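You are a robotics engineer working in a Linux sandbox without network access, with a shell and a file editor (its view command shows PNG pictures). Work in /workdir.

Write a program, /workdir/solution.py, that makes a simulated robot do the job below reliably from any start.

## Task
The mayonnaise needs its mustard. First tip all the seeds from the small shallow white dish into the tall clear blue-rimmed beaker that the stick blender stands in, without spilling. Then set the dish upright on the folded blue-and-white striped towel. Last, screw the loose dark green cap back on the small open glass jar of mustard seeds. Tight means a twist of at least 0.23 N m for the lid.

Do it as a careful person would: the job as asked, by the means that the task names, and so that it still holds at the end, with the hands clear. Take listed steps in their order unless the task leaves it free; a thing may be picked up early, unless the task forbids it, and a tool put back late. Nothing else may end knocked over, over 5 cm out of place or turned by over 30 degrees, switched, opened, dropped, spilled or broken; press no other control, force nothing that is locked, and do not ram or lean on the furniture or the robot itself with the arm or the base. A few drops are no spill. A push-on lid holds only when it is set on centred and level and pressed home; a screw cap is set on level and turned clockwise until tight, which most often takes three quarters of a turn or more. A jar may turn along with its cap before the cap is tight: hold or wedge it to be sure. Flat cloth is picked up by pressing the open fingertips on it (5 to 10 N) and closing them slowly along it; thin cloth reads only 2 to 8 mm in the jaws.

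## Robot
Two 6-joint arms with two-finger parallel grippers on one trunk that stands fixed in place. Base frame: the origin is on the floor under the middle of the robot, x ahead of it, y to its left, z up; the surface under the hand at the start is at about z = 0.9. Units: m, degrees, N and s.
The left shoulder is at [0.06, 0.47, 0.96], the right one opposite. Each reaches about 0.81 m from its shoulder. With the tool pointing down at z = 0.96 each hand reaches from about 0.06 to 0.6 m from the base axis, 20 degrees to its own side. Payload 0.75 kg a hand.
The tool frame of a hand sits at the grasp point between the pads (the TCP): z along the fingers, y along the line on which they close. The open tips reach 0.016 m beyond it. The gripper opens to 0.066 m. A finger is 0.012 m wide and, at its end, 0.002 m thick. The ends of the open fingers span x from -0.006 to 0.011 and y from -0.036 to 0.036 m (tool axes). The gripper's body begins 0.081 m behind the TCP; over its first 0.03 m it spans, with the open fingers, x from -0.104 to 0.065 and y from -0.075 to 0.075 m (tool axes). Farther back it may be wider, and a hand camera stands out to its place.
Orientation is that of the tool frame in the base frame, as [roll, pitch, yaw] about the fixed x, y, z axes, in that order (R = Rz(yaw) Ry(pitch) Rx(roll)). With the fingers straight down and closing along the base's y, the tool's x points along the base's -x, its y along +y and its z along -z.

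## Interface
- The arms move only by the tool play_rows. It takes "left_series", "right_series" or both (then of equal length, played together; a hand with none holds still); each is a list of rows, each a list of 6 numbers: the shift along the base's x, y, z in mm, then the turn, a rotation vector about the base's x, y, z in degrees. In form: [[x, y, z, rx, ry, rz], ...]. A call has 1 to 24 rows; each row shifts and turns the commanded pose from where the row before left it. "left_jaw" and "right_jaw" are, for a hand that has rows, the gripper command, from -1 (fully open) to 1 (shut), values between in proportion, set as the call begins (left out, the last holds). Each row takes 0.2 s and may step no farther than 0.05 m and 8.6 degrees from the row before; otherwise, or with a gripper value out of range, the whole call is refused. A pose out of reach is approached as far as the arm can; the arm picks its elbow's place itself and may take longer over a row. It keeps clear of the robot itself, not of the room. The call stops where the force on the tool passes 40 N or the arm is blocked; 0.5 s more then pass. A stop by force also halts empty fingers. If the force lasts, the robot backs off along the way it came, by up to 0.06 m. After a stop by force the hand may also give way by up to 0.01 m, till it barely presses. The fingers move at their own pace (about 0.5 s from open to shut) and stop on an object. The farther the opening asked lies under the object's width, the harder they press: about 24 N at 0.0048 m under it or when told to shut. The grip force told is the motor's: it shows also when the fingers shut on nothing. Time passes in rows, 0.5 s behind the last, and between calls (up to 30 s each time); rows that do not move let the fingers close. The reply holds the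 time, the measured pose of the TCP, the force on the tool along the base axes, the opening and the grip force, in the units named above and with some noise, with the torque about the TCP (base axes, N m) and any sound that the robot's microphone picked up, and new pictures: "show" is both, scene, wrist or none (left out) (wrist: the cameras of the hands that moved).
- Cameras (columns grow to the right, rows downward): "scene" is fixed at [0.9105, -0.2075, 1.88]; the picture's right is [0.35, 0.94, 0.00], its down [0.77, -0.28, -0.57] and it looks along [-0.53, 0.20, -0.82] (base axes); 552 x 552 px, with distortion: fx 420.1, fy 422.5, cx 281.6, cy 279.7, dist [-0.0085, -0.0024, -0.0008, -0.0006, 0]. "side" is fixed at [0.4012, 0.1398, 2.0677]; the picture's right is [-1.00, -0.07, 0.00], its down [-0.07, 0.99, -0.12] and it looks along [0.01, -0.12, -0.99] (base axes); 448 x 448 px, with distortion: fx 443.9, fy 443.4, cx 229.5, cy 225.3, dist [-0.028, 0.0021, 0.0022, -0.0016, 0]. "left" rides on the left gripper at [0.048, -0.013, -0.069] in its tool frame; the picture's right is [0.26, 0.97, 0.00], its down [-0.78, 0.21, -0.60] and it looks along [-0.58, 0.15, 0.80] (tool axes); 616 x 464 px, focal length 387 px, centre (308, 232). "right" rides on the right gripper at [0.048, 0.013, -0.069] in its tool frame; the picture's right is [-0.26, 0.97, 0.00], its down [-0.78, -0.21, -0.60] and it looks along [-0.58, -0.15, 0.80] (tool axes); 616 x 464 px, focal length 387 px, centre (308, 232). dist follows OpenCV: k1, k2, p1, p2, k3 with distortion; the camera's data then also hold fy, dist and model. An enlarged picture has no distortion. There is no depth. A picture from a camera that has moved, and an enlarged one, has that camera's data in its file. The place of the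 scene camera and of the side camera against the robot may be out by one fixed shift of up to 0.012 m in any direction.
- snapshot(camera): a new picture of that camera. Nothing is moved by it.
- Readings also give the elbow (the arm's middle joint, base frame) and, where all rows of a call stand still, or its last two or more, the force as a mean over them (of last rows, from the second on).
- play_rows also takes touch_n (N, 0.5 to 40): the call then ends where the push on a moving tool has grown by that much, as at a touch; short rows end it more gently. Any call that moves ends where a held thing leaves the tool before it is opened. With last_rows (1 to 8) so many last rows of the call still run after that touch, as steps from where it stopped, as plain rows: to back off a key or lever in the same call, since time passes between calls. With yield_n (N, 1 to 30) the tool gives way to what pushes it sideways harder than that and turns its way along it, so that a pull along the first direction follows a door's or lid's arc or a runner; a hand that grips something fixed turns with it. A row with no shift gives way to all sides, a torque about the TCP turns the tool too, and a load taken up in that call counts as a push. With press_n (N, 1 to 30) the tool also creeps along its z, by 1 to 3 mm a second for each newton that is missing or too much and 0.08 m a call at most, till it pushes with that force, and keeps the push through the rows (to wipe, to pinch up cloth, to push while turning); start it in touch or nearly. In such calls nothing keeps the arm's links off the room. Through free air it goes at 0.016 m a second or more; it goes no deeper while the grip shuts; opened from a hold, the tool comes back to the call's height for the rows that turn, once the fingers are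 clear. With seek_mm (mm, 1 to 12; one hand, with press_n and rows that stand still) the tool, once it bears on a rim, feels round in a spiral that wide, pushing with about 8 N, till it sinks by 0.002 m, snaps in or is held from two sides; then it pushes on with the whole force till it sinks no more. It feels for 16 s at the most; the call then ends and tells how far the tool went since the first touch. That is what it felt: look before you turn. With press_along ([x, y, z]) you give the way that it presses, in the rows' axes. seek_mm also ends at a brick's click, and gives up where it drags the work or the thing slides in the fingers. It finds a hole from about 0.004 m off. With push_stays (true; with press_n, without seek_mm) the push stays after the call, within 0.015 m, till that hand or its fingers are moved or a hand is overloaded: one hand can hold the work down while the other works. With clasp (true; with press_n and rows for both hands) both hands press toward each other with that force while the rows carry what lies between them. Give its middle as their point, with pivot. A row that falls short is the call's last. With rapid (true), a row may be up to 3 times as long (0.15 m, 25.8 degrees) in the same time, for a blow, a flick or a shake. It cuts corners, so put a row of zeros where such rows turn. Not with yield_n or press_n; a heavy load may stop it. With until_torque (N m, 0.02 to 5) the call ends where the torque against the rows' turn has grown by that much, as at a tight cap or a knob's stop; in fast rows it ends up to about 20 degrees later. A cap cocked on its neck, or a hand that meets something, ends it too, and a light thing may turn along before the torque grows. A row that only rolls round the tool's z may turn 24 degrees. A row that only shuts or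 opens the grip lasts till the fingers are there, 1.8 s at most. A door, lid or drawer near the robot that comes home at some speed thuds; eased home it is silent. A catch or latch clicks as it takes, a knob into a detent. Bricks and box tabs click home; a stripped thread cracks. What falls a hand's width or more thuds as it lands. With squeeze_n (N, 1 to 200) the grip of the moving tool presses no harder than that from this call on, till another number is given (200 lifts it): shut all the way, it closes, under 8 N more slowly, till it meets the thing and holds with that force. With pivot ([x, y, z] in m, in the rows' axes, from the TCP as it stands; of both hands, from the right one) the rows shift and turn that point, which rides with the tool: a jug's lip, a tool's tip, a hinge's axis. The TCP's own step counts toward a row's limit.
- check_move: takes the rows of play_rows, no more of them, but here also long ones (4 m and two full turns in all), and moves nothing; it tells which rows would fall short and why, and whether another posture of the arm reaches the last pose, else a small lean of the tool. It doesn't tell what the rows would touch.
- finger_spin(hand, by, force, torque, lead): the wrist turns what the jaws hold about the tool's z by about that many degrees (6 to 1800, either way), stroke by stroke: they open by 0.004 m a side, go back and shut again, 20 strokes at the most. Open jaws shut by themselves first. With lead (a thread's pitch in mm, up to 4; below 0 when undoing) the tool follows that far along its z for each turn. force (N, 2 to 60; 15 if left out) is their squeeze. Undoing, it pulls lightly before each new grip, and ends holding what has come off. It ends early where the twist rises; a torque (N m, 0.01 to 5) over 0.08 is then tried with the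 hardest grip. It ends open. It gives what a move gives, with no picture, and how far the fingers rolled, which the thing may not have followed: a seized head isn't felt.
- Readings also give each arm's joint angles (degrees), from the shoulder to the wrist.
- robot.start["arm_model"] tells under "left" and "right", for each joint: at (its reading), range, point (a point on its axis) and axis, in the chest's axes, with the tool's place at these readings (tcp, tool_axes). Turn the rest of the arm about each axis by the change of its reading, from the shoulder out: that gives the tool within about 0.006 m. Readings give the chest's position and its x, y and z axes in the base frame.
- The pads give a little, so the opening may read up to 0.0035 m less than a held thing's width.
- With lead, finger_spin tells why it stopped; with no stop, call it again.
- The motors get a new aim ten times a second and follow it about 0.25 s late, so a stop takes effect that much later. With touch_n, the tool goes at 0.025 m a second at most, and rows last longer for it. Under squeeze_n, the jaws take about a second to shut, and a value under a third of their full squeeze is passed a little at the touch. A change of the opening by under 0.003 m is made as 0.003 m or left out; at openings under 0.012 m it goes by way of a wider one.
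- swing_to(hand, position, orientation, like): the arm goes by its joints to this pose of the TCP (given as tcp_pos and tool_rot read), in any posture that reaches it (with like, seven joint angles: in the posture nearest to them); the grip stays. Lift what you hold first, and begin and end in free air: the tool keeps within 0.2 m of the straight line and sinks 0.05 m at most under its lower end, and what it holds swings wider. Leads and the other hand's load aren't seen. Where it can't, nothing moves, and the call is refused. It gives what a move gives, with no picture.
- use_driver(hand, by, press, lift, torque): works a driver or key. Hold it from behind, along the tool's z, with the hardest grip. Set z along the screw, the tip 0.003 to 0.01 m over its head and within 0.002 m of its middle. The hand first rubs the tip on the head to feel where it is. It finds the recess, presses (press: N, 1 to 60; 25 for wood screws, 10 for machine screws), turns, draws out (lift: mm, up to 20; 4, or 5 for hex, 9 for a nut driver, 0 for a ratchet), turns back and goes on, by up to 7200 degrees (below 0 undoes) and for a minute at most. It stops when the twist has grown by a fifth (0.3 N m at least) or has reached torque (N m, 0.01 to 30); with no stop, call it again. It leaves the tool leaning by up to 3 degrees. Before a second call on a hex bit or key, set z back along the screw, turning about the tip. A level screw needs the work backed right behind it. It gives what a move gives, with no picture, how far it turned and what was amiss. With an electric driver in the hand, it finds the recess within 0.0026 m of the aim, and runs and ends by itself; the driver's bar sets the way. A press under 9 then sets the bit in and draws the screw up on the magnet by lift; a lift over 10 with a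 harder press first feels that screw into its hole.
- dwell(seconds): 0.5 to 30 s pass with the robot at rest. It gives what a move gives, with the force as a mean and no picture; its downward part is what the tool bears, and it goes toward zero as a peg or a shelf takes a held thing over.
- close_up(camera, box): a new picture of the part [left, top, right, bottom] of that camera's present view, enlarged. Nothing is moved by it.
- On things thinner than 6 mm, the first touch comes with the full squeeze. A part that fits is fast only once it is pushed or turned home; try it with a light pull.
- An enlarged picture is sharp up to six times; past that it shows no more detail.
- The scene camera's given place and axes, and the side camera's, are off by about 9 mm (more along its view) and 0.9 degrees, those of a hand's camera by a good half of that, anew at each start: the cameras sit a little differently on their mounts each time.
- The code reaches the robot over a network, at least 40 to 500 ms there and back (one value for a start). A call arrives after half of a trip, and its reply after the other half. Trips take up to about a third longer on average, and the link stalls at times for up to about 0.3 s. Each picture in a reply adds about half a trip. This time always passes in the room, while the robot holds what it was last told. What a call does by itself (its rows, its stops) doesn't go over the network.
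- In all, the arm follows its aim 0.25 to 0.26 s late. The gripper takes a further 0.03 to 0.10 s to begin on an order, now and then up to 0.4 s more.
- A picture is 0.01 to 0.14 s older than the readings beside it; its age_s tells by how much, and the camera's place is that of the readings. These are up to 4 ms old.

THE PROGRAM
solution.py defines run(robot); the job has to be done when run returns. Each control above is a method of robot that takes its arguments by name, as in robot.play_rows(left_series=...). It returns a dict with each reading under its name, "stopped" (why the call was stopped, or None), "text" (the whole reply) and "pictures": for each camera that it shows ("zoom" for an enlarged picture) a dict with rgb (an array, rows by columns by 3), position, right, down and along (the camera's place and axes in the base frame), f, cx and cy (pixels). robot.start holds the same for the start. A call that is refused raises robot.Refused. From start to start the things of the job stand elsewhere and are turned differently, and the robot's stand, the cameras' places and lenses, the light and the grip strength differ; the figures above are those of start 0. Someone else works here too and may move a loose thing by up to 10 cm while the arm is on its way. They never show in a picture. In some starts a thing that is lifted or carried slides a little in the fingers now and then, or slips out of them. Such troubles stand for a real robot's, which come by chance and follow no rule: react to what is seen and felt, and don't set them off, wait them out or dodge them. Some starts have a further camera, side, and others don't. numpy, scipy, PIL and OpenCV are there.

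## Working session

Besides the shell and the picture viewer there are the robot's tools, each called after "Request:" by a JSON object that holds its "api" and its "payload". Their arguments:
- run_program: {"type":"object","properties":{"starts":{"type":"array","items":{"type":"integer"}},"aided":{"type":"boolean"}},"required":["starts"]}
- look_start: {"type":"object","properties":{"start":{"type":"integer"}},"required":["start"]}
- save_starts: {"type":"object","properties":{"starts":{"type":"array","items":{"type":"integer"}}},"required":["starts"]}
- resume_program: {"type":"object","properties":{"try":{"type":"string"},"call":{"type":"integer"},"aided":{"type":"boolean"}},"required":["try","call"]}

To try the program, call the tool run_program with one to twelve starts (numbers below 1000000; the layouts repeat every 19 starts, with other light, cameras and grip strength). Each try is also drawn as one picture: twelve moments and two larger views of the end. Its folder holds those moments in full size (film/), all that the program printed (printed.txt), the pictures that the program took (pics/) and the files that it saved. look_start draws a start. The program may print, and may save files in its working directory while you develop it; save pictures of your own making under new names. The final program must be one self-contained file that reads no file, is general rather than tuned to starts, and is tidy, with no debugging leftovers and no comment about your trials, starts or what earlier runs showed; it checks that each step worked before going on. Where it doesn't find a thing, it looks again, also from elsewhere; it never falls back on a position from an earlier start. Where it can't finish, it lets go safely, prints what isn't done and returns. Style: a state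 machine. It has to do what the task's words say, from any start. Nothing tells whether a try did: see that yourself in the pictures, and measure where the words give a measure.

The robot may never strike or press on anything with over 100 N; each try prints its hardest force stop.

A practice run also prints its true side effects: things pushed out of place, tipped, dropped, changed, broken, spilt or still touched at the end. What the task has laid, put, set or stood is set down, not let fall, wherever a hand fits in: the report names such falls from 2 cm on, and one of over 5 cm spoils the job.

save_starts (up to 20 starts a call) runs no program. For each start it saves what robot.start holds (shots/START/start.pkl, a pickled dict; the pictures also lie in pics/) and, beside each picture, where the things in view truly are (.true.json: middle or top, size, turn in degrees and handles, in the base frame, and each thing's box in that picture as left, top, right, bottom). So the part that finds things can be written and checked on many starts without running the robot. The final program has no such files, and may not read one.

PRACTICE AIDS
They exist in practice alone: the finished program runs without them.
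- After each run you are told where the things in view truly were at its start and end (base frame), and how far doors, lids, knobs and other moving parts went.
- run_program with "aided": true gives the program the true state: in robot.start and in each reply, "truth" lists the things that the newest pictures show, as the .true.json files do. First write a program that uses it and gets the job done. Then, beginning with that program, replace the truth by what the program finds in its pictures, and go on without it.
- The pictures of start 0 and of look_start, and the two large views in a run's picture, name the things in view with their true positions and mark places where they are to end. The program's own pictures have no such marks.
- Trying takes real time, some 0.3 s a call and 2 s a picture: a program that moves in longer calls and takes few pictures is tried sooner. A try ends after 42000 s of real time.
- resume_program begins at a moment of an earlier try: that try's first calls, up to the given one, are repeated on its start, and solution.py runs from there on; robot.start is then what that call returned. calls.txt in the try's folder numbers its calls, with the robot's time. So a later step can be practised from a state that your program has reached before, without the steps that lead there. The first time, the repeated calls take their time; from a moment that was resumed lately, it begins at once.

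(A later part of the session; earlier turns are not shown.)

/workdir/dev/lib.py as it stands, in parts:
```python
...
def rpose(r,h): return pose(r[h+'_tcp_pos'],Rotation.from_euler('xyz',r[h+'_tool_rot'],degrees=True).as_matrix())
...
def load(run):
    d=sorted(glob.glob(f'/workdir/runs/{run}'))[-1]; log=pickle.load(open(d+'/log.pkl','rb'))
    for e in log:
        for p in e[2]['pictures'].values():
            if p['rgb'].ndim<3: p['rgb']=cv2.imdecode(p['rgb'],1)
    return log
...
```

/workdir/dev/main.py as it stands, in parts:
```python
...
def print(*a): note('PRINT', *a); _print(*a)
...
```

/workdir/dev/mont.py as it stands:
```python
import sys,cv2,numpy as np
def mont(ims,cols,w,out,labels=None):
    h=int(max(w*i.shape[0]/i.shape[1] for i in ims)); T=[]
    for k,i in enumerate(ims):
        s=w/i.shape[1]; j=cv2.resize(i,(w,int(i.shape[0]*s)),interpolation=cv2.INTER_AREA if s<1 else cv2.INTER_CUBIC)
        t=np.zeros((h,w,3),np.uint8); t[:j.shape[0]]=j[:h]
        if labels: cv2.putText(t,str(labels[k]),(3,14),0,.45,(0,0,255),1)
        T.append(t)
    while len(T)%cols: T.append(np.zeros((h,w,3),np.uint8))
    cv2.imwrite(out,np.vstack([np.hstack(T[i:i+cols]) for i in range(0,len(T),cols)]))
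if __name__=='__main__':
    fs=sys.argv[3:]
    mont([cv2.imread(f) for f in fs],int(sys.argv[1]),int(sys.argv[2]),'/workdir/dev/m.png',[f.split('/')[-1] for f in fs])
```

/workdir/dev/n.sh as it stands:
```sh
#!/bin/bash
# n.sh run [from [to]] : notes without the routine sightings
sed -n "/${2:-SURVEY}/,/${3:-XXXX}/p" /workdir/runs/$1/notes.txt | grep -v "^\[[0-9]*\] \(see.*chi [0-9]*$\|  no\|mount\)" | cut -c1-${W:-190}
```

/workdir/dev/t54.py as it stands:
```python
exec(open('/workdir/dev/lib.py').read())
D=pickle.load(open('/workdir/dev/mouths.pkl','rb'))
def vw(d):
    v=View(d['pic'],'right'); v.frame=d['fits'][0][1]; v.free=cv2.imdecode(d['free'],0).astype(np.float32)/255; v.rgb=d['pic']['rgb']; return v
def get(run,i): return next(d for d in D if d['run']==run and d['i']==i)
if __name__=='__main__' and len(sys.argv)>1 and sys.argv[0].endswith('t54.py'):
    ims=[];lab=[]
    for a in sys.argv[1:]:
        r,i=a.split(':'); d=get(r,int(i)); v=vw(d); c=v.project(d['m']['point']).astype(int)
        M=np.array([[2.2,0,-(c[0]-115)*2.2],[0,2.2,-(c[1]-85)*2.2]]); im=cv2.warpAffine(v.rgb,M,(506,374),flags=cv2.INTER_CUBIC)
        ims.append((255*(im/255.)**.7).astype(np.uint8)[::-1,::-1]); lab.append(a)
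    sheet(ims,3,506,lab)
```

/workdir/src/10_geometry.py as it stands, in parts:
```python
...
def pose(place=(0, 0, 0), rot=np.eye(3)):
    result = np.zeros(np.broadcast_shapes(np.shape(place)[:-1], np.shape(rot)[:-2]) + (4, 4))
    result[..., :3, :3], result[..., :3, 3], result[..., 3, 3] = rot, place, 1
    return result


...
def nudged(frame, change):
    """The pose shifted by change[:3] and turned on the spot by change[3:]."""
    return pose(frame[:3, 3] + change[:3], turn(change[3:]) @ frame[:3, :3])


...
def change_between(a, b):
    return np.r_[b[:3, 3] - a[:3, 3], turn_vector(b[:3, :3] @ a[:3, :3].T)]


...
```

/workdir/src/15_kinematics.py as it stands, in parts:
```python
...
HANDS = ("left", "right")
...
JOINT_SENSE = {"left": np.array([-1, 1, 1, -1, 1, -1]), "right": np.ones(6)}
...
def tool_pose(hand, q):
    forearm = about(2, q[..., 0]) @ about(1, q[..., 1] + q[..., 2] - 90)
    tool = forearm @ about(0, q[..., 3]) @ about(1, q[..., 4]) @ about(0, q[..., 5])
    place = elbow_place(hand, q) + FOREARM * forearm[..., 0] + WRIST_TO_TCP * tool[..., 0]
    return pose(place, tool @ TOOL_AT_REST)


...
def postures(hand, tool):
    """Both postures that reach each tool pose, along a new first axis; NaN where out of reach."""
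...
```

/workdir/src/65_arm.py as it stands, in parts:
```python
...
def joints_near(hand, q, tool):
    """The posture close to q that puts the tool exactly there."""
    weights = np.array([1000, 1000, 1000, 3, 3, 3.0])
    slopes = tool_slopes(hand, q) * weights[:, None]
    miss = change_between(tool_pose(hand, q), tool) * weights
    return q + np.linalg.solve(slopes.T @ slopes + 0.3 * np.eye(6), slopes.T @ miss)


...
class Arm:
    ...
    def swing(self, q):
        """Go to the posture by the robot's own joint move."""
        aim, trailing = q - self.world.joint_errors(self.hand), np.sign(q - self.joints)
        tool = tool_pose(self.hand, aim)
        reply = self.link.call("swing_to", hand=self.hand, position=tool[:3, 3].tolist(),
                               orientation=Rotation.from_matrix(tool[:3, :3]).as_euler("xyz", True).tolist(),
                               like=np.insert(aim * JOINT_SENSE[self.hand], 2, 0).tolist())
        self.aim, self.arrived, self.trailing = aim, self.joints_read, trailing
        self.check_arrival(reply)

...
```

```bash
cd /workdir && python dev/t54.py 016_start0:199 017_start4:188 017_start4:232 2>&1 | tail; dev/n.sh 017_start4 CARRY_CAP SCREW_CAP | cut -c1-170 | head -70
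```

```text
[158] ===== CARRY_CAP t 226.100
[160] held cap m0.99 s0.78 w38.0 F30 [ 1.3  0.1 19.8] [0.401 0.121 1.029] tilt 1 | [0.398, 0.122, 1.029] yaw 10 tilt 2
[160] ===== CENTRE_CAP t 231.600
[163] cap at [  0.5  -0.7 103.6] m1.00 tilt 0 in hand [ 1.3  0.  19.8] | true [  0.  -2. 104.] tilt 1 rel yaw 171 jar yaw -161 tilt 0 z 0.95
[164] mouth [-0.4 -2. ] clear 0.36 jar m0.94 s0.37 [-0.4 -0.5] z 0.8985
[166] cap at [  0.3   0.3 102.6] m0.99 tilt 0 in hand [ 1.3  0.  19.8] | true [  1.   0. 103.] tilt 1 rel yaw 171 jar yaw -161 tilt 0 z 0.95
[167] mouth [0.4 0.4] clear 0.38 jar m0.91 s0.37 [-0.4 -0.5] z 0.8986
[167] ===== SEAT_CAP t 237.100
[169] cap at [  0.4   0.4 100. ] m0.99 tilt 0 in hand [ 1.3  0.1 19.8] | true [  1.   0. 100.] tilt 1 rel yaw 171 jar yaw -161 tilt 0 z 0.95
[170] ===== CENTRE_CAP t 241.400
[174] cap at [  0.9  -1.8 103.1] m0.97 tilt 0 in hand [ 1.3  0.  19.8] | true [  1.  -2. 104.] tilt 1 rel yaw 171 jar yaw -161 tilt 0 z 0.95
[175] mouth [ 0.5 -2. ] clear 0.33 jar m0.90 s0.37 [-0.4 -0.4] z 0.8985
[177] cap at [ -0.5   0.3 103.9] m0.99 tilt 0 in hand [ 1.3  0.  19.8] | true [  1.   0. 104.] tilt 1 rel yaw 171 jar yaw -161 tilt 0 z 0.95
[178] mouth [-0.2  0. ] clear 0.37 jar m0.90 s0.37 [-0.2 -0.3] z 0.8987
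[178] ===== SEAT_CAP t 247.700
[180] cap at [ 0.   0.3 99.8] m0.97 tilt 0 in hand [ 1.4  0.  19.7] | true [  1.   1. 100.] tilt 1 rel yaw 171 jar yaw -161 tilt 0 z 0.95
[181] ===== CENTRE_CAP t 252.000
[184] cap at [  1.    0.3 103.3] m0.99 tilt 0 in hand [ 1.4  0.  19.8] | true [  2.   1. 104.] tilt 1 rel yaw 171 jar yaw -161 tilt 0 z 0.95
[185] mouth [0.9 0.4] clear 0.36 jar m0.91 s0.37 [-0.2 -0.3] z 0.8985
[187] cap at [  0.7   0.5 103. ] m1.00 tilt 0 in hand [ 1.4  0.  19.7] | true [  2.   1. 103.] tilt 1 rel yaw 171 jar yaw -161 tilt 0 z 0.95
[188] mouth [3.1 1.8] clear 0.31 jar m0.88 s0.39 [-0.1 -0.4] z 0.9020
[192] cap at [ -0.8   0.7 103.4] m0.99 tilt 0 in hand [ 1.4  0.  19.7] | true [ -2.   0. 104.] tilt 1 rel yaw 171 jar yaw -161 tilt 0 z 0.95
[193] mouth [-2.9 -0.7] clear 0.39 jar m0.91 s0.37 [-0.4 -0.4] z 0.8984
[195] cap at [ -0.6   0.3 103.8] m1.00 tilt 0 in hand [ 1.3  0.  19.8] | true [  0.   1. 104.] tilt 1 rel yaw 171 jar yaw -161 tilt 0 z 0.95
[196] mouth [-0.9  0.2] clear 0.40 jar m0.90 s0.37 [-0.3 -0.4] z 0.8984
[196] ===== SEAT_CAP t 263.600
[198] cap at [  1.6  -0.9 100.1] m0.99 tilt 1 in hand [ 1.3  0.  19.8] | true [  2.   0. 100.] tilt 1 rel yaw 171 jar yaw -161 tilt 0 z 0.95
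[199] ===== CENTRE_CAP t 267.900
[203] cap at [ -0.6   0.3 103.5] m1.00 tilt 0 in hand [ 1.3  0.1 19.8] | true [  0.   1. 104.] tilt 1 rel yaw 171 jar yaw -161 tilt 0 z 0.95
[204] mouth [-0.4  0.4] clear 0.34 jar m0.92 s0.37 [-0.4 -0.4] z 0.8985
[204] ===== SEAT_CAP t 272.400
[206] cap at [ 1.  -0.7 99.8] m0.98 tilt 0 in hand [ 1.4  0.  19.8] | true [  2.   0. 100.] tilt 1 rel yaw 171 jar yaw -161 tilt 0 z 0.95
[207] ===== CENTRE_CAP t 276.600
[209] cap at [  0.1   0.8 103.6] m1.00 tilt 0 in hand [ 1.4  0.  19.8] | true [  1.   1. 104.] tilt 1 rel yaw 171 jar yaw -161 tilt 0 z 0.95
[210] mouth [0.  0.7] clear 0.35 jar m0.90 s0.37 [-0.3 -0.4] z 0.8985
[214] cap at [ -0.4  -0.  104.8] m0.99 tilt 0 in hand [ 1.3  0.  19.8] | true [  0.   1. 105.] tilt 1 rel yaw 171 jar yaw -161 tilt 0 z 0.95
[215] mouth [4.1 3.4] clear 0.36 jar m0.90 s0.37 [-0.4 -0.5] z 0.8983
[219] cap at [ -0.9   0.6 104.1] m0.98 tilt 0 in hand [ 1.4  0.  19.8] | true [ -5.  -2. 105.] tilt 1 rel yaw 171 jar yaw -161 tilt 0 z 0.95
[220] mouth [-5.4 -2.5] clear 0.48 jar m0.91 s0.37 [-0.4 -0.4] z 0.8985
[223] cap at [  0.8   0.2 103.9] m0.99 tilt 0 in hand [ 1.4  0.  19.8] | true [  2.   1. 104.] tilt 1 rel yaw 171 jar yaw -161 tilt 0 z 0.95
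[224] mouth [0.7 0.2] clear 0.35 jar m0.90 s0.37 [-0.3 -0.4] z 0.8985
[224] ===== SEAT_CAP t 291.600
[226] cap at [ 0.5  0.7 99.9] m0.99 tilt 1 in hand [ 1.4  0.1 19.8] | true [  1.   1. 100.] tilt 2 rel yaw 171 jar yaw -161 tilt 0 z 0.95
[227] ===== CENTRE_CAP t 295.900
[231] cap at [  0.1   0.4 102.2] m0.98 tilt 0 in hand [ 1.4  0.  19.8] | true [  1.   1. 102.] tilt 1 rel yaw 171 jar yaw -161 tilt 0 z 0.95
[232] mouth [2.3 2. ] clear 0.32 jar m0.89 s0.38 [-0.4 -0.4] z 0.9015
[236] cap at [  0.4  -0.1 102.7] m0.98 tilt 0 in hand [ 1.4  0.  19.8] | true [ -1.  -1. 103.] tilt 1 rel yaw 171 jar yaw -161 tilt 0 z 0.95
[237] mouth [-1.6 -1.6] clear 0.38 jar m0.93 s0.37 [-0.3 -0.4] z 0.8986
[239] cap at [  0.5  -0.3 103.7] m0.98 tilt 0 in hand [ 1.4  0.  19.8] | true [  1.   0. 104.] tilt 1 rel yaw 171 jar yaw -161 tilt 0 z 0.95
[240] mouth [ 0.2 -0.5] clear 0.35 jar m0.88 s0.37 [-0.3 -0.3] z 0.8988
[240] ===== SEAT_CAP t 307.100
[242] cap at [  1.5  -1.  100. ] m1.00 tilt 1 in hand [ 1.4  0.1 19.8] | true [  2.   0. 101.] tilt 2 rel yaw 171 jar yaw -161 tilt 0 z 0.95
[243] ===== CENTRE_CAP t 311.300
[246] cap at [ -0.   -0.2 103.6] m0.99 tilt 0 in hand [ 1.4  0.1 19.8] | true [  1.   0. 104.] tilt 1 rel yaw 171 jar yaw -161 tilt 0 z 0.95
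[247] mouth [0. 0.] clear 0.39 jar m0.93 s0.36 [-0.3 -0.3] z 0.8987
[247] ===== SEAT_CAP t 314.200
[249] cap at [ 0.1 -0.2 95.9] m1.00 tilt 0 in hand [ 1.4  0.  19.7] | true [ 1.  0. 96.] tilt 1 rel yaw 171 jar yaw -161 tilt 0 z 0.95
[251] cap at [-0.6 -0.2 87.9] m0.98 tilt 1 in hand [ 1.6  0.  19.9] | true [ 0.  0. 89.] tilt 0 rel yaw 171 jar yaw -161 tilt 0 z 0.95
[251] ===== SCREW_CAP t 318.600
```

View /workdir/dev/m.png

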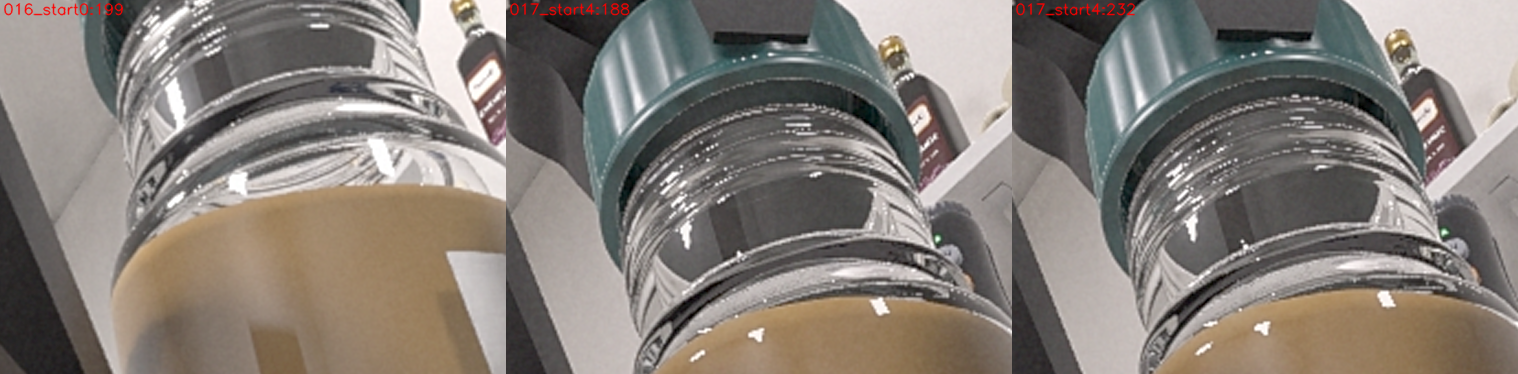

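```bash
cd /workdir && grep -l seek dev/*.py; grep -l seek runs/*/calls.txt; cat dev/resume.py dev/e11.py dev/calls.py; python dev/calls.py 017_start4 left 167 170 2>&1 | cut -c1-220; python - <<'E' 2>&1 | tail -30
exec(open('/workdir/dev/lib.py').read())
log=load('017_start4')
for i in (165,168,170,176,179,181,248,250): print(i,log[i][0],log[i][2].get('left_contact_force'),log[i][2].get('right_contact_force'))
E
```

```text
dev/e7.py
dev/e9.py
import sys,pickle,glob,base64,zlib
d=sorted(glob.glob('/workdir/runs/'+sys.argv[1]))[-1]; C=pickle.load(open(d+'/check.pkl','rb'))
ks=[k for k,b in C.items() if pickle.loads(b)['state']==sys.argv[2]]; k=ks[int(sys.argv[3]) if len(sys.argv)>3 else 0]
open('/workdir/solution.py','a').write(f"\nimport base64,zlib\nBLOB=zlib.decompress(base64.b64decode({base64.b64encode(zlib.compress(C[k]))!r}))\n"); print(d.split('/')[-1],'call',k,'of',ks)
# usage: calls.py run hand from to
exec(open('/workdir/dev/lib.py').read())
log=load(sys.argv[1]); h=sys.argv[2]
for i in range(int(sys.argv[3]),min(int(sys.argv[4])+1,len(log))):
    c,k,r,_=log[i]
    if h+'_series' in k: print(i,len(k[h+'_series']),np.sum(k[h+'_series'],0).round(),'->',r[h+'_tcp_pos'],(np.delete(r[h+'_joint angles'],2)*JOINT_SENSE[h]).round(),'F',np.round(r[h+'_contact_force']),'w',r[h+'_width'],'STOP' if r['stopped'] else '')
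168 7 [-1. -2. -9.  0. -0. -0.] -> [0.4026, 0.1272, 1.0195] [-45.  27.  59.  -0.  95. -18.] F [ 18. -18.  13.] w 0.038 
170 6 [ 2. -2. -1.  1.  1. -0.] -> [0.4011, 0.1284, 1.0228] [-45.  28.  58.  -0.  97. -18.] F [-18.  17. -10.] w 0.038 
165 play_rows [15.1, -15.6, 5.6] [0.7, -0.2, 1.3]
168 play_rows [18.1, -18.0, 12.6] [-0.8, -0.3, 1.1]
170 play_rows [-17.8, 17.0, -10.3] [-1.2, -2.1, 1.7]
176 play_rows [13.3, -15.3, 3.0] [-1.4, -1.1, 1.2]
179 play_rows [14.7, -17.1, 10.1] [-0.4, -1.2, 0.8]
181 play_rows [-16.6, 16.3, -9.2] [0.0, -0.9, 0.0]
248 play_rows [14.5, -14.3, 8.1] [-0.5, 0.1, 1.1]
250 play_rows [16.9, -18.7, 9.4] [1.0, -0.2, 1.1]cat: dev/e11.py: No such file or directory
```

```bash
cd /workdir && cat dev/e7.py dev/e9.py; ls -la dev/e*.py; for r in 012_start9 013_start9 014_start9 012_start12; do echo == $r; grep -n -i "seek\|felt\|spiral" runs/$r/notes.txt | head -5 | cut -c1-600; done; head -3 runs/013_start9/calls.txt
```

```text
def _screw(self):
    note('===== EXP'); L=self.left
    def st(t):
        r=self.link.readings; z=self.eyes.enlarged('scene',self.world.place('jar')+.1*UP,.1); self.eyes.view('left'); self.eyes.view('right')
        note(t,'t',r['clock'],'tool',L.tool[:3,3].round(4),'spin',L.joints[5].round(),'w',L.width,'F',L.reading('contact_force'),L.reading('moment'),'cap',_fmt('cap'),'jar',_fmt('jar'),[l for l in r['text'].split('\n') if not l.startswith(('left_','right_','chest','clock'))])
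    st('hover')
    L.play([STILL]*2,press_n=8,seek_mm=4); st('seek')
    for k in range(3):
        self.link.call('finger_spin',hand='left',by=[120,360,200][k],force=20,torque=0.3,lead=3); st('spin')
    return State.DONE
Job.screw_cap=_screw
def _seat(self):
    note('===== EXP'); _checkpoint(self,'SEAT_CAP'); arm=self.left; jar=self.sighted_jar()
    def at(h,off):
        held=arm.tool@arm.load.frame
        return pose(apply(jar,h*UP)+off,turn_onto(held[:3,2],UP)@held[:3,:3])@inverse(arm.load.frame)
    def st(t):
        self.eyes.load_seen(arm); NOTES.pop(); h=arm.tool@arm.load.frame; d=apply(h,.009*UP)-jar[:3,3]
        note(t,(d@arm.tool[:3,:2]*1e3).round(1),'h',round(d[2]*1e3-9,1),'lean',np.degrees(h[:3,2]@arm.tool[:3,:2]).round(),'z in hand',(arm.load.frame[2,3]*1e3).round(1),'true',((np.array(TRUE['cap']['centre'])-TRUE['jar']['centre'])*1e3).round(),'jar',TRUE['jar']['centre'][:2])
    self.hover(arm,cap_grip(jar,self.stroke_start),CAP_HOVER+np.array([.002,.008]),.005); self.check_load(arm)
    for ox,oy,wig in OFFS:
        off=arm.tool[:3,:2]@[ox,oy]/1e3
        arm.move(at(.1035,off),.005,within=.001,tries=4); st(f'--- {ox},{oy} above')
        arm.move(at(.087,off),.003,tries=0); st('down')
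        if wig==1: arm.play([STILL]*2,press_n=6,seek_mm=4); arm.lose_aim(); st('seek')
        if wig==2:
            T=arm.tool; arm.follow(arm.path_through([shifted(T,r*heading(a)) for a,r in zip(np.arange(0,721,20),np.interp(np.arange(0,721,20),[0,240,620,720],[0,.0035,.0035,0]))]),.002); st('wiggle')
        arm.set_jaws(CAP_OPENING); arm.load=None; cap=self.cap_on_jar()
        if cap is None: break
        arm.move(cap_grip(pose(apply(cap,.009*UP)-.009*UP),self.stroke_start),.005,within=.0015,tries=2); self.close_on(arm,'cap',cap)
        arm.move(shifted(arm.tool,.02*UP),.005,tries=0); self.eyes.load_seen(arm); NOTES.pop()
    return State.DONE
Job.seat_cap=_seat
OFFS=[(0,0,0),(0,2,0),(2,0,0),(0,-3,2),(-3,0,2),(0,3,1),(3,0,1),(0,-3.5,0),(-3.5,0,0)]
-rw-r--r-- 1 agent agent 1703 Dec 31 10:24 dev/e1.py
-rw-r--r-- 1 agent agent 1202 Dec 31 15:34 dev/e10.py
-rw-r--r-- 1 agent agent 1554 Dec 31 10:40 dev/e2.py
-rw-r--r-- 1 agent agent 2536 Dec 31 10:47 dev/e3.py
-rw-r--r-- 1 agent agent  606 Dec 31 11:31 dev/e4.py
-rw-r--r-- 1 agent agent 4980 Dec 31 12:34 dev/e5.py
-rw-r--r-- 1 agent agent 4984 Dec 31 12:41 dev/e6.py
-rw-r--r-- 1 agent agent  732 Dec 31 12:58 dev/e7.py
-rw-r--r-- 1 agent agent  516 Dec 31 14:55 dev/e8.py
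-rw-r--r-- 1 agent agent 1749 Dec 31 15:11 dev/e9.py
-rw-r--r-- 1 agent agent  798 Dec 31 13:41 dev/ed.py
== 012_start9
== 013_start9
31:[112] seek [-3.7  1.3] h 85.400 lean [ 0. -0.] z in hand 21.900 true [ 255. -315.  -38.] jar [0.314, 0.206]
35:[130] seek [12.1  0.9] h 82.100 lean [7. 3.] z in hand 18.800 true [ 263. -318.  -31.] jar [0.306, 0.209]
== 014_start9
== 012_start12
1 2.1 s play_rows
2 4.5 s play_rows
3 6.9 s play_rows
```

```bash
cd /workdir && cut -c1-200 runs/013_start9/notes.txt | head -45; python - <<'E' 2>&1 | tail -30
exec(open('/workdir/dev/lib.py').read())
import os
for d in sorted(glob.glob('/workdir/runs/0[01]*')):
    if d.split('/')[-1][:3] not in('009','010','011','013'): continue
    log=pickle.load(open(d+'/log.pkl','rb'))
    for i,e in enumerate(log):
        if 'seek_mm' in e[1]:
            print(d,i,log[i-1][2].get('clock'),e[2]['clock'],[l for l in e[2]['text'].split('\n') if not l.startswith(('left_','right_','chest','clock'))])
E
```

```text
[0] RESUMED; extra calls 3
[0] ===== SIGHT_NECK t 190.900
[2] see jar scene m0.91 s0.38 c0.99 [-0.4  0.4] chi 6
[11] ===== GRIP_CAP t 209.900
[13] see cap left m0.97 s1.00 c1.00 [-0.1 -0.5] chi 1
[15] see cap left m0.97 s1.00 c1.00 [-0.2 -0.4] chi 1
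[19] see cap left m0.98 s1.00 c1.00 [-0.2 -0.3] chi 1
[24] held cap m0.97 s0.76 w37.9 F29 [ 1.8  0.1 16.3] [0.418 0.251 0.938] tilt 1 | [0.419, 0.251, 0.939] yaw -90 tilt 1
[24] ===== EXP
[27] held cap m1.00 s0.39 w37.9 F29 [ 1.6  0.1 16.4] [0.31  0.207 1.028] tilt 1 | [0.312, 0.206, 1.027] yaw -10 tilt 2
[29] --- 0,0 above [-1.5 -1. ] h 103.900 lean [-0. -1.] z in hand 16.500 true [ 1. -3. 63.] jar [0.312, 0.207]
[31] down [-5.9  3.8] h 99.800 lean [-4.  0.] z in hand 15.700 true [ 2. -4. 59.] jar [0.313, 0.207]
[33] on jar m0.72 s0.61 [ 2.3 -2.7 86.1] tilt 11.1 turned 0 | [0.319, 0.2, 1.002] yaw 0 tilt 41 [0.313, 0.207, 0.95] yaw 136 tilt 0
[41] --- 0,2 above [19.6 11.7] h 103.500 lean [10.  5.] z in hand 20.400 true [ 5. -8. 71.] jar [0.311, 0.208]
[43] down [14.6 12.9] h 97.400 lean [10.  5.] z in hand 20.400 true [ 5. -8. 65.] jar [0.311, 0.207]
[45] on jar m0.71 s0.47 [-4.3  5.5 79.5] tilt 8.2 turned 0 | [0.569, -0.109, 0.92] yaw 104 tilt 90 [0.31, 0.208, 0.95] yaw 137 tilt 1
[57] --- 2,0 above [-4.4 -8.9] h 102.000 lean [-6. -5.] z in hand 25.100 true [ 256. -316.  -56.] jar [0.313, 0.207]
[59] down [-8.6 -8.6] h 92.400 lean [-4. -5.] z in hand 24.800 true [ 256. -315.  -46.] jar [0.313, 0.206]
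[61] on jar m0.86 s0.52 [ 2.  -4.5 75.4] tilt 2.8 turned 0 | [0.569, -0.109, 0.92] yaw 104 tilt 90 [0.312, 0.206, 0.953] yaw 140 tilt 3
[71] --- 0,-3 above [0.3 0.8] h 104.200 lean [-1.  2.] z in hand 22.400 true [ 259. -318.  -57.] jar [0.31, 0.209]
[73] down [-4.1  2.2] h 97.200 lean [-2.  2.] z in hand 22.000 true [ 259. -317.  -49.] jar [0.31, 0.208]
[75] wiggle [-3.7  0.7] h 96.600 lean [-3.  2.] z in hand 21.800 true [ 260. -318.  -49.] jar [0.309, 0.209]
[77] on jar m0.85 s0.59 [-1.  -2.  75.3] tilt 1.5 turned 0 | [0.569, -0.109, 0.92] yaw 104 tilt 90 [0.31, 0.207, 0.954] yaw 141 tilt 2
[89] --- -3,0 above [ 0.8 -2.8] h 103.200 lean [ 0. -1.] z in hand 21.600 true [ 257. -316.  -55.] jar [0.312, 0.207]
[91] down [-3.5 -1.4] h 91.600 lean [-1. -1.] z in hand 21.500 true [ 257. -315.  -43.] jar [0.312, 0.206]
[93] wiggle [-4.2 -3. ] h 90.600 lean [-2. -1.] z in hand 21.600 true [ 258. -315.  -42.] jar [0.311, 0.206]
[95] on jar m0.82 s0.54 [ 0.2 -3.5 76.4] tilt 2.6 turned 0 | [0.569, -0.109, 0.92] yaw 104 tilt 90 [0.311, 0.206, 0.954] yaw 143 tilt 3
[108] --- 0,3 above [-2.4  3. ] h 104.700 lean [-1. -0.] z in hand 21.800 true [ 254. -316.  -57.] jar [0.315, 0.207]
[110] down [-3.5  1.8] h 92.200 lean [-2. -1.] z in hand 21.900 true [ 254. -315.  -45.] jar [0.315, 0.206]
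[111] STOPPED play_rows stopped in row 2 (left hand): it sank and bears again, or is held from two sides; the commanded pose is now the measured one
[112] seek [-3.7  1.3] h 85.400 lean [ 0. -0.] z in hand 21.900 true [ 255. -315.  -38.] jar [0.314, 0.206]
[114] on jar m0.83 s0.61 [ 4.6 -9.4 80.1] tilt 7.7 turned 0 | [0.569, -0.109, 0.92] yaw 104 tilt 90 [0.314, 0.206, 0.957] yaw 143 tilt 0
[126] --- 3,0 above [15.   5.5] h 105.400 lean [7. 3.] z in hand 19.500 true [ 257. -318.  -55.] jar [0.312, 0.209]
[128] down [13.5  5.6] h 94.100 lean [8. 3.] z in hand 19.900 true [ 257. -318.  -44.] jar [0.312, 0.209]
[130] seek [12.1  0.9] h 82.100 lean [7. 3.] z in hand 18.800 true [ 263. -318.  -31.] jar [0.306, 0.209]
[132] on jar m0.82 s0.68 [ 3.3 -1.8 72.7] tilt 8.3 turned 0 | [0.569, -0.109, 0.92] yaw 104 tilt 90 [0.313, 0.207, 0.951] yaw 142 tilt 4
[144] --- 0,-3.5 above [20.1 -4.5] h 98.000 lean [ 9. -2.] z in hand 26.400 true [ 260. -319.  -55.] jar [0.309, 0.21]
[146] down [17. -4.] h 93.700 lean [ 9. -2.] z in hand 25.800 true [ 260. -318.  -50.] jar [0.309, 0.209]
[148] on jar m0.98 s0.56 [ 2.9 -2.  90.6] tilt 8.5 turned 0 | [0.569, -0.109, 0.92] yaw 104 tilt 90 [0.313, 0.207, 0.967] yaw 144 tilt 0
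[161] --- -3.5,0 above [13.7 -0.9] h 101.700 lean [ 4. -2.] z in hand 22.300 true [ 255. -316.  -55.] jar [0.314, 0.207]
[163] down [ 3.7 -3.3] h 93.900 lean [ 7. -2.] z in hand 22.400 true [ 257. -316.  -47.] jar [0.312, 0.207]
[165] on jar m0.73 s0.55 [ 0.5 -2.8 88. ] tilt 8.7 turned 0 | [0.569, -0.109, 0.92] yaw 104 tilt 90 [0.313, 0.207, 0.966] yaw 145 tilt 4
[171] END 
   dish [0.389, -0.127, 0.932] yaw 123 tilt 0 
   jar [0.313, 0.208, 0.974] yaw 144 tilt 3 
/workdir/runs/011_start1 165 None 313.1 ["left joints allow a turn about the tool's z of: [210.0, -140.0]", 'the left tool went since the first touch: [-0.0065, 0.002, -0.0005]']
/workdir/runs/011_start10 114 None 172.7 ["left joints allow a turn about the tool's z of: [190.0, -150.0]", 'the left tool went since the first touch: [-0.0006, 0.0004, -0.009]', 'stopped in row 2 (left hand): it sank and bears again, or is held from two sides; the commanded pose is now the measured one']
/workdir/runs/013_start9 111 None 401.6 ["left joints allow a turn about the tool's z of: [140.0, -200.0]", 'the left tool went since the first touch: [-0.0008, -0.0001, -0.0067]', 'stopped in row 2 (left hand): it sank and bears again, or is held from two sides; the commanded pose is now the measured one']
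/workdir/runs/013_start9 129 None 447.9 ["left joints allow a turn about the tool's z of: [140.0, -200.0]", 'the left tool went since the first touch: [-0.0068, -0.002, -0.0128]']
```

```bash
cd /workdir && cat > dev/t58.py <<'E'
exec(open('/workdir/dev/lib.py').read())
for run in sys.argv[1:]:
    C=pickle.load(open('/workdir/runs/'+run+'/check.pkl','rb')); last=None
    for k,b in C.items():
        d=pickle.loads(b); r=d['readings']
        if d['state']==last or d['state'] in('SEAT_CAP',): continue
        last=d['state']; s=f"{k:4d} {d['state']:12s}"
        for h in HANDS:
            T=rpose(r,h); q=joints_near(h,np.delete(r[h+'_joint angles'],2)*JOINT_SENSE[h],T); a=d['arms'][h]['aim']
            c=change_between(T,tool_pose(h,a))
            s+=f" | {(a-q).round(1)} {(c[:3]*1e3).round()} el {q[2]:.0f}"
        print(s)
E
python dev/t58.py 017_start0 017_start9 2>&1 | tail -60
```

```text
   0 SURVEY       | [0. 0. 0. 0. 0. 0.] [0. 0. 0.] el 91 | [0. 0. 0. 0. 0. 0.] [-0. -0. -0.] el 91
  28 PINCH_DISH   | [ 0.2  0.1 -0.4 -0.9 -0.3  0.9] [ 1. -3.  3.] el 85 | [-0.4  0.  -0.1  0.2  0.1 -0.2] [ 0. -1.  0.] el 91
  39 CARRY_DISH   | [ 0.1 -0.5 -0.3 -0.6 -0.1  0.5] [ 2. -2.  7.] el 84 | [-0.4  0.1 -0.2  0.2  0.2 -0.1] [ 0. -1.  0.] el 91
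  44 RECOVER      | [0. 0. 0. 0. 0. 0.] [ 0. -0. -0.] el 65 | [-0.4  0.1 -0.2  0.2  0.2 -0.1] [ 0. -1.  0.] el 91
  48 PINCH_DISH   | [ 0.  -0.  -0.1  0.   0.1 -0. ] [0. 0. 0.] el 65 | [-0.3  0.   0.   0.1  0.  -0. ] [-0. -1.  0.] el 91
  62 CARRY_DISH   | [ 0.2  0.7 -0.7 -0.5  0.1  0.2] [ 3. -2. -1.] el 97 | [-0.4  0.  -0.1  0.1  0.1 -0.2] [ 0. -1.  0.] el 91
  71 POUR         | [ 0.2  0.3  0.  -0.5 -0.3 -0.2] [ 2.  0. -2.] el 65 | [-0.4  0.  -0.1  0.1  0.1 -0.2] [ 0. -1.  0.] el 91
  77 SET_DISH     | [ 0.  -0.1  0.4 -0.4 -0.2  0.4] [-1. -1. -0.] el 65 | [-0.4  0.1 -0.1  0.1  0.1 -0.2] [ 0. -1.  0.] el 91
  89 PINCH_DISH   | [-0.3 -2.   3.1  1.3 -2.2 -0.5] [-5.  3. -7.] el 88 | [-0.4  0.1 -0.1  0.1  0.1 -0.2] [ 0. -1.  0.] el 91
 106 SET_DISH     | [-0.4 -1.6  2.7  1.2 -2.4 -0.6] [-2.  2. -7.] el 88 | [-0.3 -0.9  0.   1.3 -0.3 -1.1] [ 3.  1. 11.] el 77
 118 CHECK_DISH   | [-0.4 -1.5  2.8  1.2 -2.4 -0.6] [-2.  2. -7.] el 88 | [-0.5 -1.7 -0.5  1.2  0.3 -1.2] [ 2.  0. 18.] el 97
 123 HOLD_JAR     | [-0.4 -1.4  2.7  1.2 -2.4 -0.6] [-1.  2. -8.] el 88 | [-0.4 -0.6 -1.  -0.   0.7 -0.2] [-3. -2.  7.] el 91
 145 SIGHT_NECK   | [-0.4 -1.3  2.7  1.2 -2.4 -0.6] [-1.  2. -8.] el 88 | [ 0.  -0.6 -0.5  0.6 -0.2 -0.6] [ 2.  2. 11.] el 114
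 157 GRIP_CAP     | [ 0.5 -3.   3.2 -1.1 -3.1 -0.3] [-1.  3.  8.] el 57 | [ 0.  -0.7 -0.6  0.6  0.  -0.6] [ 2.  2. 11.] el 114
 169 CARRY_CAP    | [ 0.4 -2.3  1.5 -0.9 -2.9 -0.1] [ 3. -2. 10.] el 83 | [ 0.1 -0.8 -0.5  0.6  0.2 -0.7] [ 1.  1. 11.] el 114
 171 RECOVER      | [0. 0. 0. 0. 0. 0.] [ 0. -0.  0.] el 58 | [ 0.1 -0.8 -0.5  0.7  0.2 -0.7] [ 1.  1. 11.] el 114
 180 SIGHT_NECK   | [-0.3  1.6 -1.1 -0.  -0.1 -0.5] [ 6. -3. -5.] el 108 | [ 0.1 -0.8 -0.5  0.7  0.2 -0.7] [ 1.  1. 11.] el 114
 192 RECOVER      | [0. 0. 0. 0. 0. 0.] [-0.  0. -0.] el 53 | [ 0.1 -0.8 -0.5  0.7  0.2 -0.8] [ 1.  1. 11.] el 114
 194 SIGHT_NECK   | [ 0.  -0.1  0.1  0.  -0.1  0. ] [-0.  0. -0.] el 53 | [ 0.  -0.8 -0.5  0.5  0.2 -0.7] [ 1.  1. 11.] el 114
 205 GRIP_CAP     | [ 0.1 -1.8  0.3  0.1 -0.2  0.1] [-0.  3. 13.] el 58 | [ 0.  -0.8 -0.5  0.5  0.2 -0.7] [ 1.  1. 11.] el 114
 217 CARRY_CAP    | [ 0.1 -1.  -0.3 -0.3 -0.2 -0.1] [ 2. -1.  8.] el 109 | [ 0.  -0.8 -0.5  0.5  0.2 -0.7] [ 1.  1. 11.] el 114
 219 CENTRE_CAP   | [ 0.3 -0.7  1.5 -0.8 -2.   0.2] [ 0. -2. -2.] el 57 | [ 0.  -0.8 -0.5  0.5  0.2 -0.7] [ 1.  1. 11.] el 114
 234 SCREW_CAP    | [ 0.1 -0.7  2.3 -0.7 -2.5  0.1] [-2. -1. -7.] el 66 | [ 0.1 -0.8 -0.5  0.7  0.3 -0.5] [ 1.  1. 11.] el 114
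 262 TIGHTEN_CAP  | [0. 0. 0. 0. 0. 0.] [-0.  0. -0.] el 64 | [ 0.1 -0.7 -0.5 -0.4  0.2  0. ] [-1.  3. 11.] el 114
 275 RELEASE_JAR  | [-0.   0.5 -0.1 -0.1 -0.1  0.8] [ 0. -1. -4.] el 59 | [ 0.1 -0.8 -0.6 -0.3  0.3 -0.1] [-1.  3. 11.] el 114
 285 PARK         | [ 0.8 -0.8  1.8 -1.1 -0.9  1. ] [-3. -0. -6.] el 90 | [ 0.2 -1.6  0.2 -0.4 -0.5  0. ] [-3. -0. 14.] el 136
   0 SURVEY       | [0. 0. 0. 0. 0. 0.] [0. 0. 0.] el 91 | [0. 0. 0. 0. 0. 0.] [ 0. -0.  0.] el 91
  28 PINCH_DISH   | [ 0.9  0.5 -0.5 -1.  -0.1  1.2] [ 4. -1.  1.] el 110 | [ 0.1 -0.1  0.1 -0.  -0.2 -0. ] [ 0.  0. -0.] el 91
  43 CARRY_DISH   | [ 0.5 -0.7  0.2 -1.2  0.   1.1] [2. 1. 7.] el 91 | [ 0.1 -0.1  0.  -0.  -0.2 -0. ] [0. 0. 0.] el 91
  53 POUR         | [ 0.3 -0.7  0.6 -0.3 -1.7  0.6] [2. 1. 6.] el 77 | [ 0.1 -0.1  0.  -0.  -0.2 -0. ] [0. 0. 0.] el 91
  60 SET_DISH     | [ 0.1 -2.8  1.3 -0.3 -2.   0.6] [-4.  3. 20.] el 78 | [ 0.1 -0.1  0.  -0.  -0.2 -0. ] [0. 0. 0.] el 91
  74 CHECK_DISH   | [ 0.3 -3.2  0.4 -1.3 -1.2  1.1] [ 1.  0. 36.] el 55 | [ 0.1 -0.1  0.1 -0.  -0.2 -0. ] [0. 0. 0.] el 91
  79 HOLD_JAR     | [ 0.5 -1.3  1.  -0.1  0.   0.6] [-7.  1.  0.] el 91 | [ 0.2 -0.1  0.1 -0.1 -0.2  0. ] [0. 0. 0.] el 91
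  97 SIGHT_NECK   | [ 0.3 -0.7  0.6 -0.  -0.2  0.6] [-3.  1.  0.] el 91 | [-0.1 -0.8 -0.3 -1.1 -0.   1.1] [ 0.  1. 12.] el 72
 109 GRIP_CAP     | [ 0.1 -0.5  0.3  0.3 -1.2  0. ] [ 3. -1.  1.] el 93 | [-0.1 -0.8 -0.3 -1.3 -0.   1.2] [ 0.  1. 12.] el 72
 125 CARRY_CAP    | [-0.1 -2.2 -0.3  0.3 -0.8 -0.2] [ 4. -2. 18.] el 92 | [-0.1 -0.8 -0.3 -1.4  0.1  1.2] [ 0.  1. 12.] el 72
 128 CENTRE_CAP   | [ 0.3  0.5 -1.   0.2  0.3  0.1] [ 4. -1.  2.] el 94 | [-0.1 -0.8 -0.3 -1.4  0.1  1.2] [ 0.  1. 12.] el 72
 146 SCREW_CAP    | [ 0.2  0.4  0.4  0.2 -0.6 -0.1] [ 2.  1. -5.] el 98 | [-0.  -0.8 -0.2 -1.3  0.1  1.1] [-0.  1. 12.] el 72
 171 TIGHTEN_CAP  | [0. 0. 0. 0. 0. 0.] [0. 0. 0.] el 99 | [-0.3 -0.8 -0.2 -1.4  0.   1. ] [ 3. -0. 11.] el 71
 184 RELEASE_JAR  | [ 0.2 -1.5 -0.2 -0.3  0.1  1.5] [-1.  1. 11.] el 95 | [-0.3 -0.8 -0.1 -1.4 -0.1  1.1] [ 2. -0. 12.] el 71
 188 PARK         | [ 0.9 -1.6  1.2 -0.9 -0.7  1.8] [-5.  1.  1.] el 90 | [-0.1 -2.1  0.3 -0.1 -0.4 -0. ] [ 0. -2. 24.] el 92
```

```bash
cd /workdir && cat > dev/t59.py <<'E'
exec(open('/workdir/dev/lib.py').read())
log=pickle.load(open('/workdir/runs/'+sys.argv[1]+'/log.pkl','rb')); h=sys.argv[2]; a,b=int(sys.argv[3]),int(sys.argv[4])
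A=rpose(log[0][2],h)
for i,(c,k,r,_) in enumerate(log):
    if c=='swing_to' and k['hand']==h: A=pose(k['position'],Rotation.from_euler('xyz',k['orientation'],True).as_matrix())
    elif h+'_series' in k:
        for row in k[h+'_series']: A=nudged(A,np.array(row)/[1e3,1e3,1e3,1,1,1])
    else: continue
    T=rpose(r,h); q=joints_near(h,np.delete(r[h+'_joint angles'],2)*JOINT_SENSE[h],T)
    P=postures(h,A); qa=P[np.abs(P-q).max(1).argmin()]; ch=change_between(T,A)
    if a<=i<=b: print(i,len(k.get(h+'_series',[])),f"t{r['clock']:.0f}",q.round(),(qa-q).round(1),(ch[:3]*1e3).round(),ch[3:].round(1),'STOP' if r['stopped'] else '')
    if r['stopped']: A=T
E
python dev/t59.py 017_start0 left 62 172 2>&1 | tail -60
```

```text
63 7 t76 [-32.  18.  95. -39.  54. -78.] [ 0.1 -0.9 -1.1 -0.1  0.4 -0.1] [ 4. -2. 14.] [-1.  -1.3 -0. ] 
67 20 t81 [ -21.   17.   65.  -26.   74. -105.] [ 0.2  0.3  0.  -0.5 -0.3 -0.2] [ 2.  0. -2.] [-0.5  0.3  0.5] 
72 18 t86 [ -11.   30.   58.  -67.   75. -127.] [ 0.3  0.4  0.  -1.7  0.6  1.1] [0. 1. 1.] [-1.4 -0.  -0.6] 
73 24 t91 [  -5.   36.   62.  -99.   79. -148.] [ 0.2  1.   0.3 -2.2  1.7  0.9] [-0.  2. -3.] [-2.2  0.3 -1. ] 
74 15 t95 [  -4.   39.   63. -109.   82. -158.] [ 0.1  0.8  0.4 -2.1  1.6  0.9] [-1.  2. -3.] [-2.2 -0.  -0.7] 
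75 24 t100 [ -21.   18.   65.  -28.   76. -105.] [ 0.  -0.1  0.4 -0.4 -0.2  0.4] [-1. -1. -0.] [-0.3 -0.  -0.3] 
80 13 t104 [-40.  29.  73. -38.  67. -74.] [-0.1  1.  -0.5 -0.2  0.2  0. ] [-0. -2. -6.] [ 0.3  0.7 -0.2] 
81 5 t106 [-40.  30.  72. -38.  68. -74.] [-0.3  1.  -1.4  0.5  0.6 -0.5] [ 1. -3. -3.] [ 0.5  0.1 -0.3] 
85 6 t108 [-41.  33.  73. -38.  66. -72.] [-0.1  0.7 -0.2  0.  -0.2 -0.1] [ 0. -1. -5.] [0.3 0.2 0.1] 
86 5 t110 [-40.  33.  75. -39.  64. -71.] [ 0.   0.8 -0.4  0.6  0.1 -0.1] [ 2.  1. -7.] [ 0.7  0.1 -0.1] 
87 6 t112 [-40.  33.  75. -39.  64. -71.] [-0.1  0.  -0.8  0.5  0.3 -0.1] [ 2. -1.  4.] [-0.  -0.6 -0.3] 
88 7 t114 [-40.  31.  70. -36.  70. -76.] [ 0.  -1.5 -0.7  0.2  0.1 -0.2] [ 2. -1. 18.] [-1.2 -1.6  0.1] 
89 21 t118 [  0. -19.  88.   1. 112.  -2.] [-0.3 -2.   3.1  1.3 -2.2 -0.5] [-5.  3. -7.] [ 1.3 -1.1  0.5] 
148 6 t212 [  0. -19.  88.   1. 113.  -1.] [-0.6 -1.2  2.8  1.2 -2.3 -0.6] [-1.  2. -9.] [ 1.2 -0.7  0.4] 
149 20 t216 [-60.  27.  58.   2.  99.  28.] [-0.4 -1.   2.6  1.1 -3.7 -0.6] [ 2. -3. -5.] [-1.3 -2.   0.1] 
150 6 t218 [-60.  27.  57.   2.  98.  29.] [-0.2 -3.3  3.4  0.8 -4.1 -1.1] [ 1.  0. 10.] [-3.1 -2.7  0.8] 
152 4 t220 [-60.  27.  57.   2.  98.  29.] [-0.2 -3.3  3.5  0.9 -4.2 -1.1] [1. 1. 9.] [-3.  -2.7  0.8] 
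154 11 t223 [-60.  27.  57.   3.  98.  88.] [ 0.  -3.2  3.9 -0.2 -4.2 -0.5] [-1.  1.  6.] [-3.1 -1.6  0.3] 
156 11 t226 [-60.  27.  57.   4.  97. 148.] [ 0.5 -3.   3.2 -1.1 -3.1 -0.3] [-1.  3.  8.] [-3.1 -0.5  0.5] 
158 14 t229 [-28.  10.  86.  -3.  79. 122.] [ 0.7 -2.2  2.7 -1.3 -3.6 -0.1] [0. 1. 3.] [-2.6 -2.2  1.1] 
160 7 t232 [-37.  20.  82.   2.  79. 121.] [ 0.1 -0.4  1.8 -0.5 -3.1 -0.2] [ 2. -2. -6.] [-1.5 -1.1  0.4] 
162 6 t234 [-37.  20.  82.   2.  79. 120.] [ 0.4 -1.3  2.1 -1.  -3.3  0.1] [ 1. -1. -1.] [-2.3 -1.3  0.4] 
163 5 t235 [-38.  21.  84.   2.  76. 120.] [ 0.2 -0.2  2.2 -0.7 -3.3 -0.2] [  0.  -1. -10.] [-1.4 -0.6  0.5] 
165 6 t237 [-38.  22.  86.   2.  73. 120.] [ 0.5 -0.2  2.  -0.7 -3.2 -0.1] [ 2.  1. -9.] [-1.4 -0.7  0.7] 
166 6 t239 [-38.  22.  86.   2.  73. 120.] [ 0.4 -1.   1.6 -0.9 -3.  -0. ] [ 2. -2. -0.] [-2.1 -1.4  0.6] 
167 6 t241 [-38.  22.  86.   2.  73. 120.] [ 0.4 -1.   1.7 -0.8 -3.1 -0. ] [ 2. -1. -1.] [-2.1 -1.5  0.6] 
168 6 t243 [-38.  21.  83.   3.  78. 120.] [ 0.4 -2.3  1.5 -0.9 -2.9 -0.1] [ 3. -2. 10.] [-2.9 -2.4  0.6] 
170 17 t247 [-59.  27.  56.   0.  98.  29.] [-0.6 -1.5  3.4  0.9 -3.6 -1.1] [-1. -1. -5.] [-0.9 -1.6  0.5] 
171 6 t249 [-60.  27.  58.   2.  97.  28.] [-0.5 -3.7  4.3  1.1 -4.  -1.3] [-2.  3.  8.] [-2.4 -2.7  0.7] 
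172 4 t250 [-60.  26.  58.   2.  97.  28.] [-0.5 -3.6  4.2  1.1 -3.9 -1.3] [-2.  3.  8.] [-2.4 -2.7  0.7] 
```

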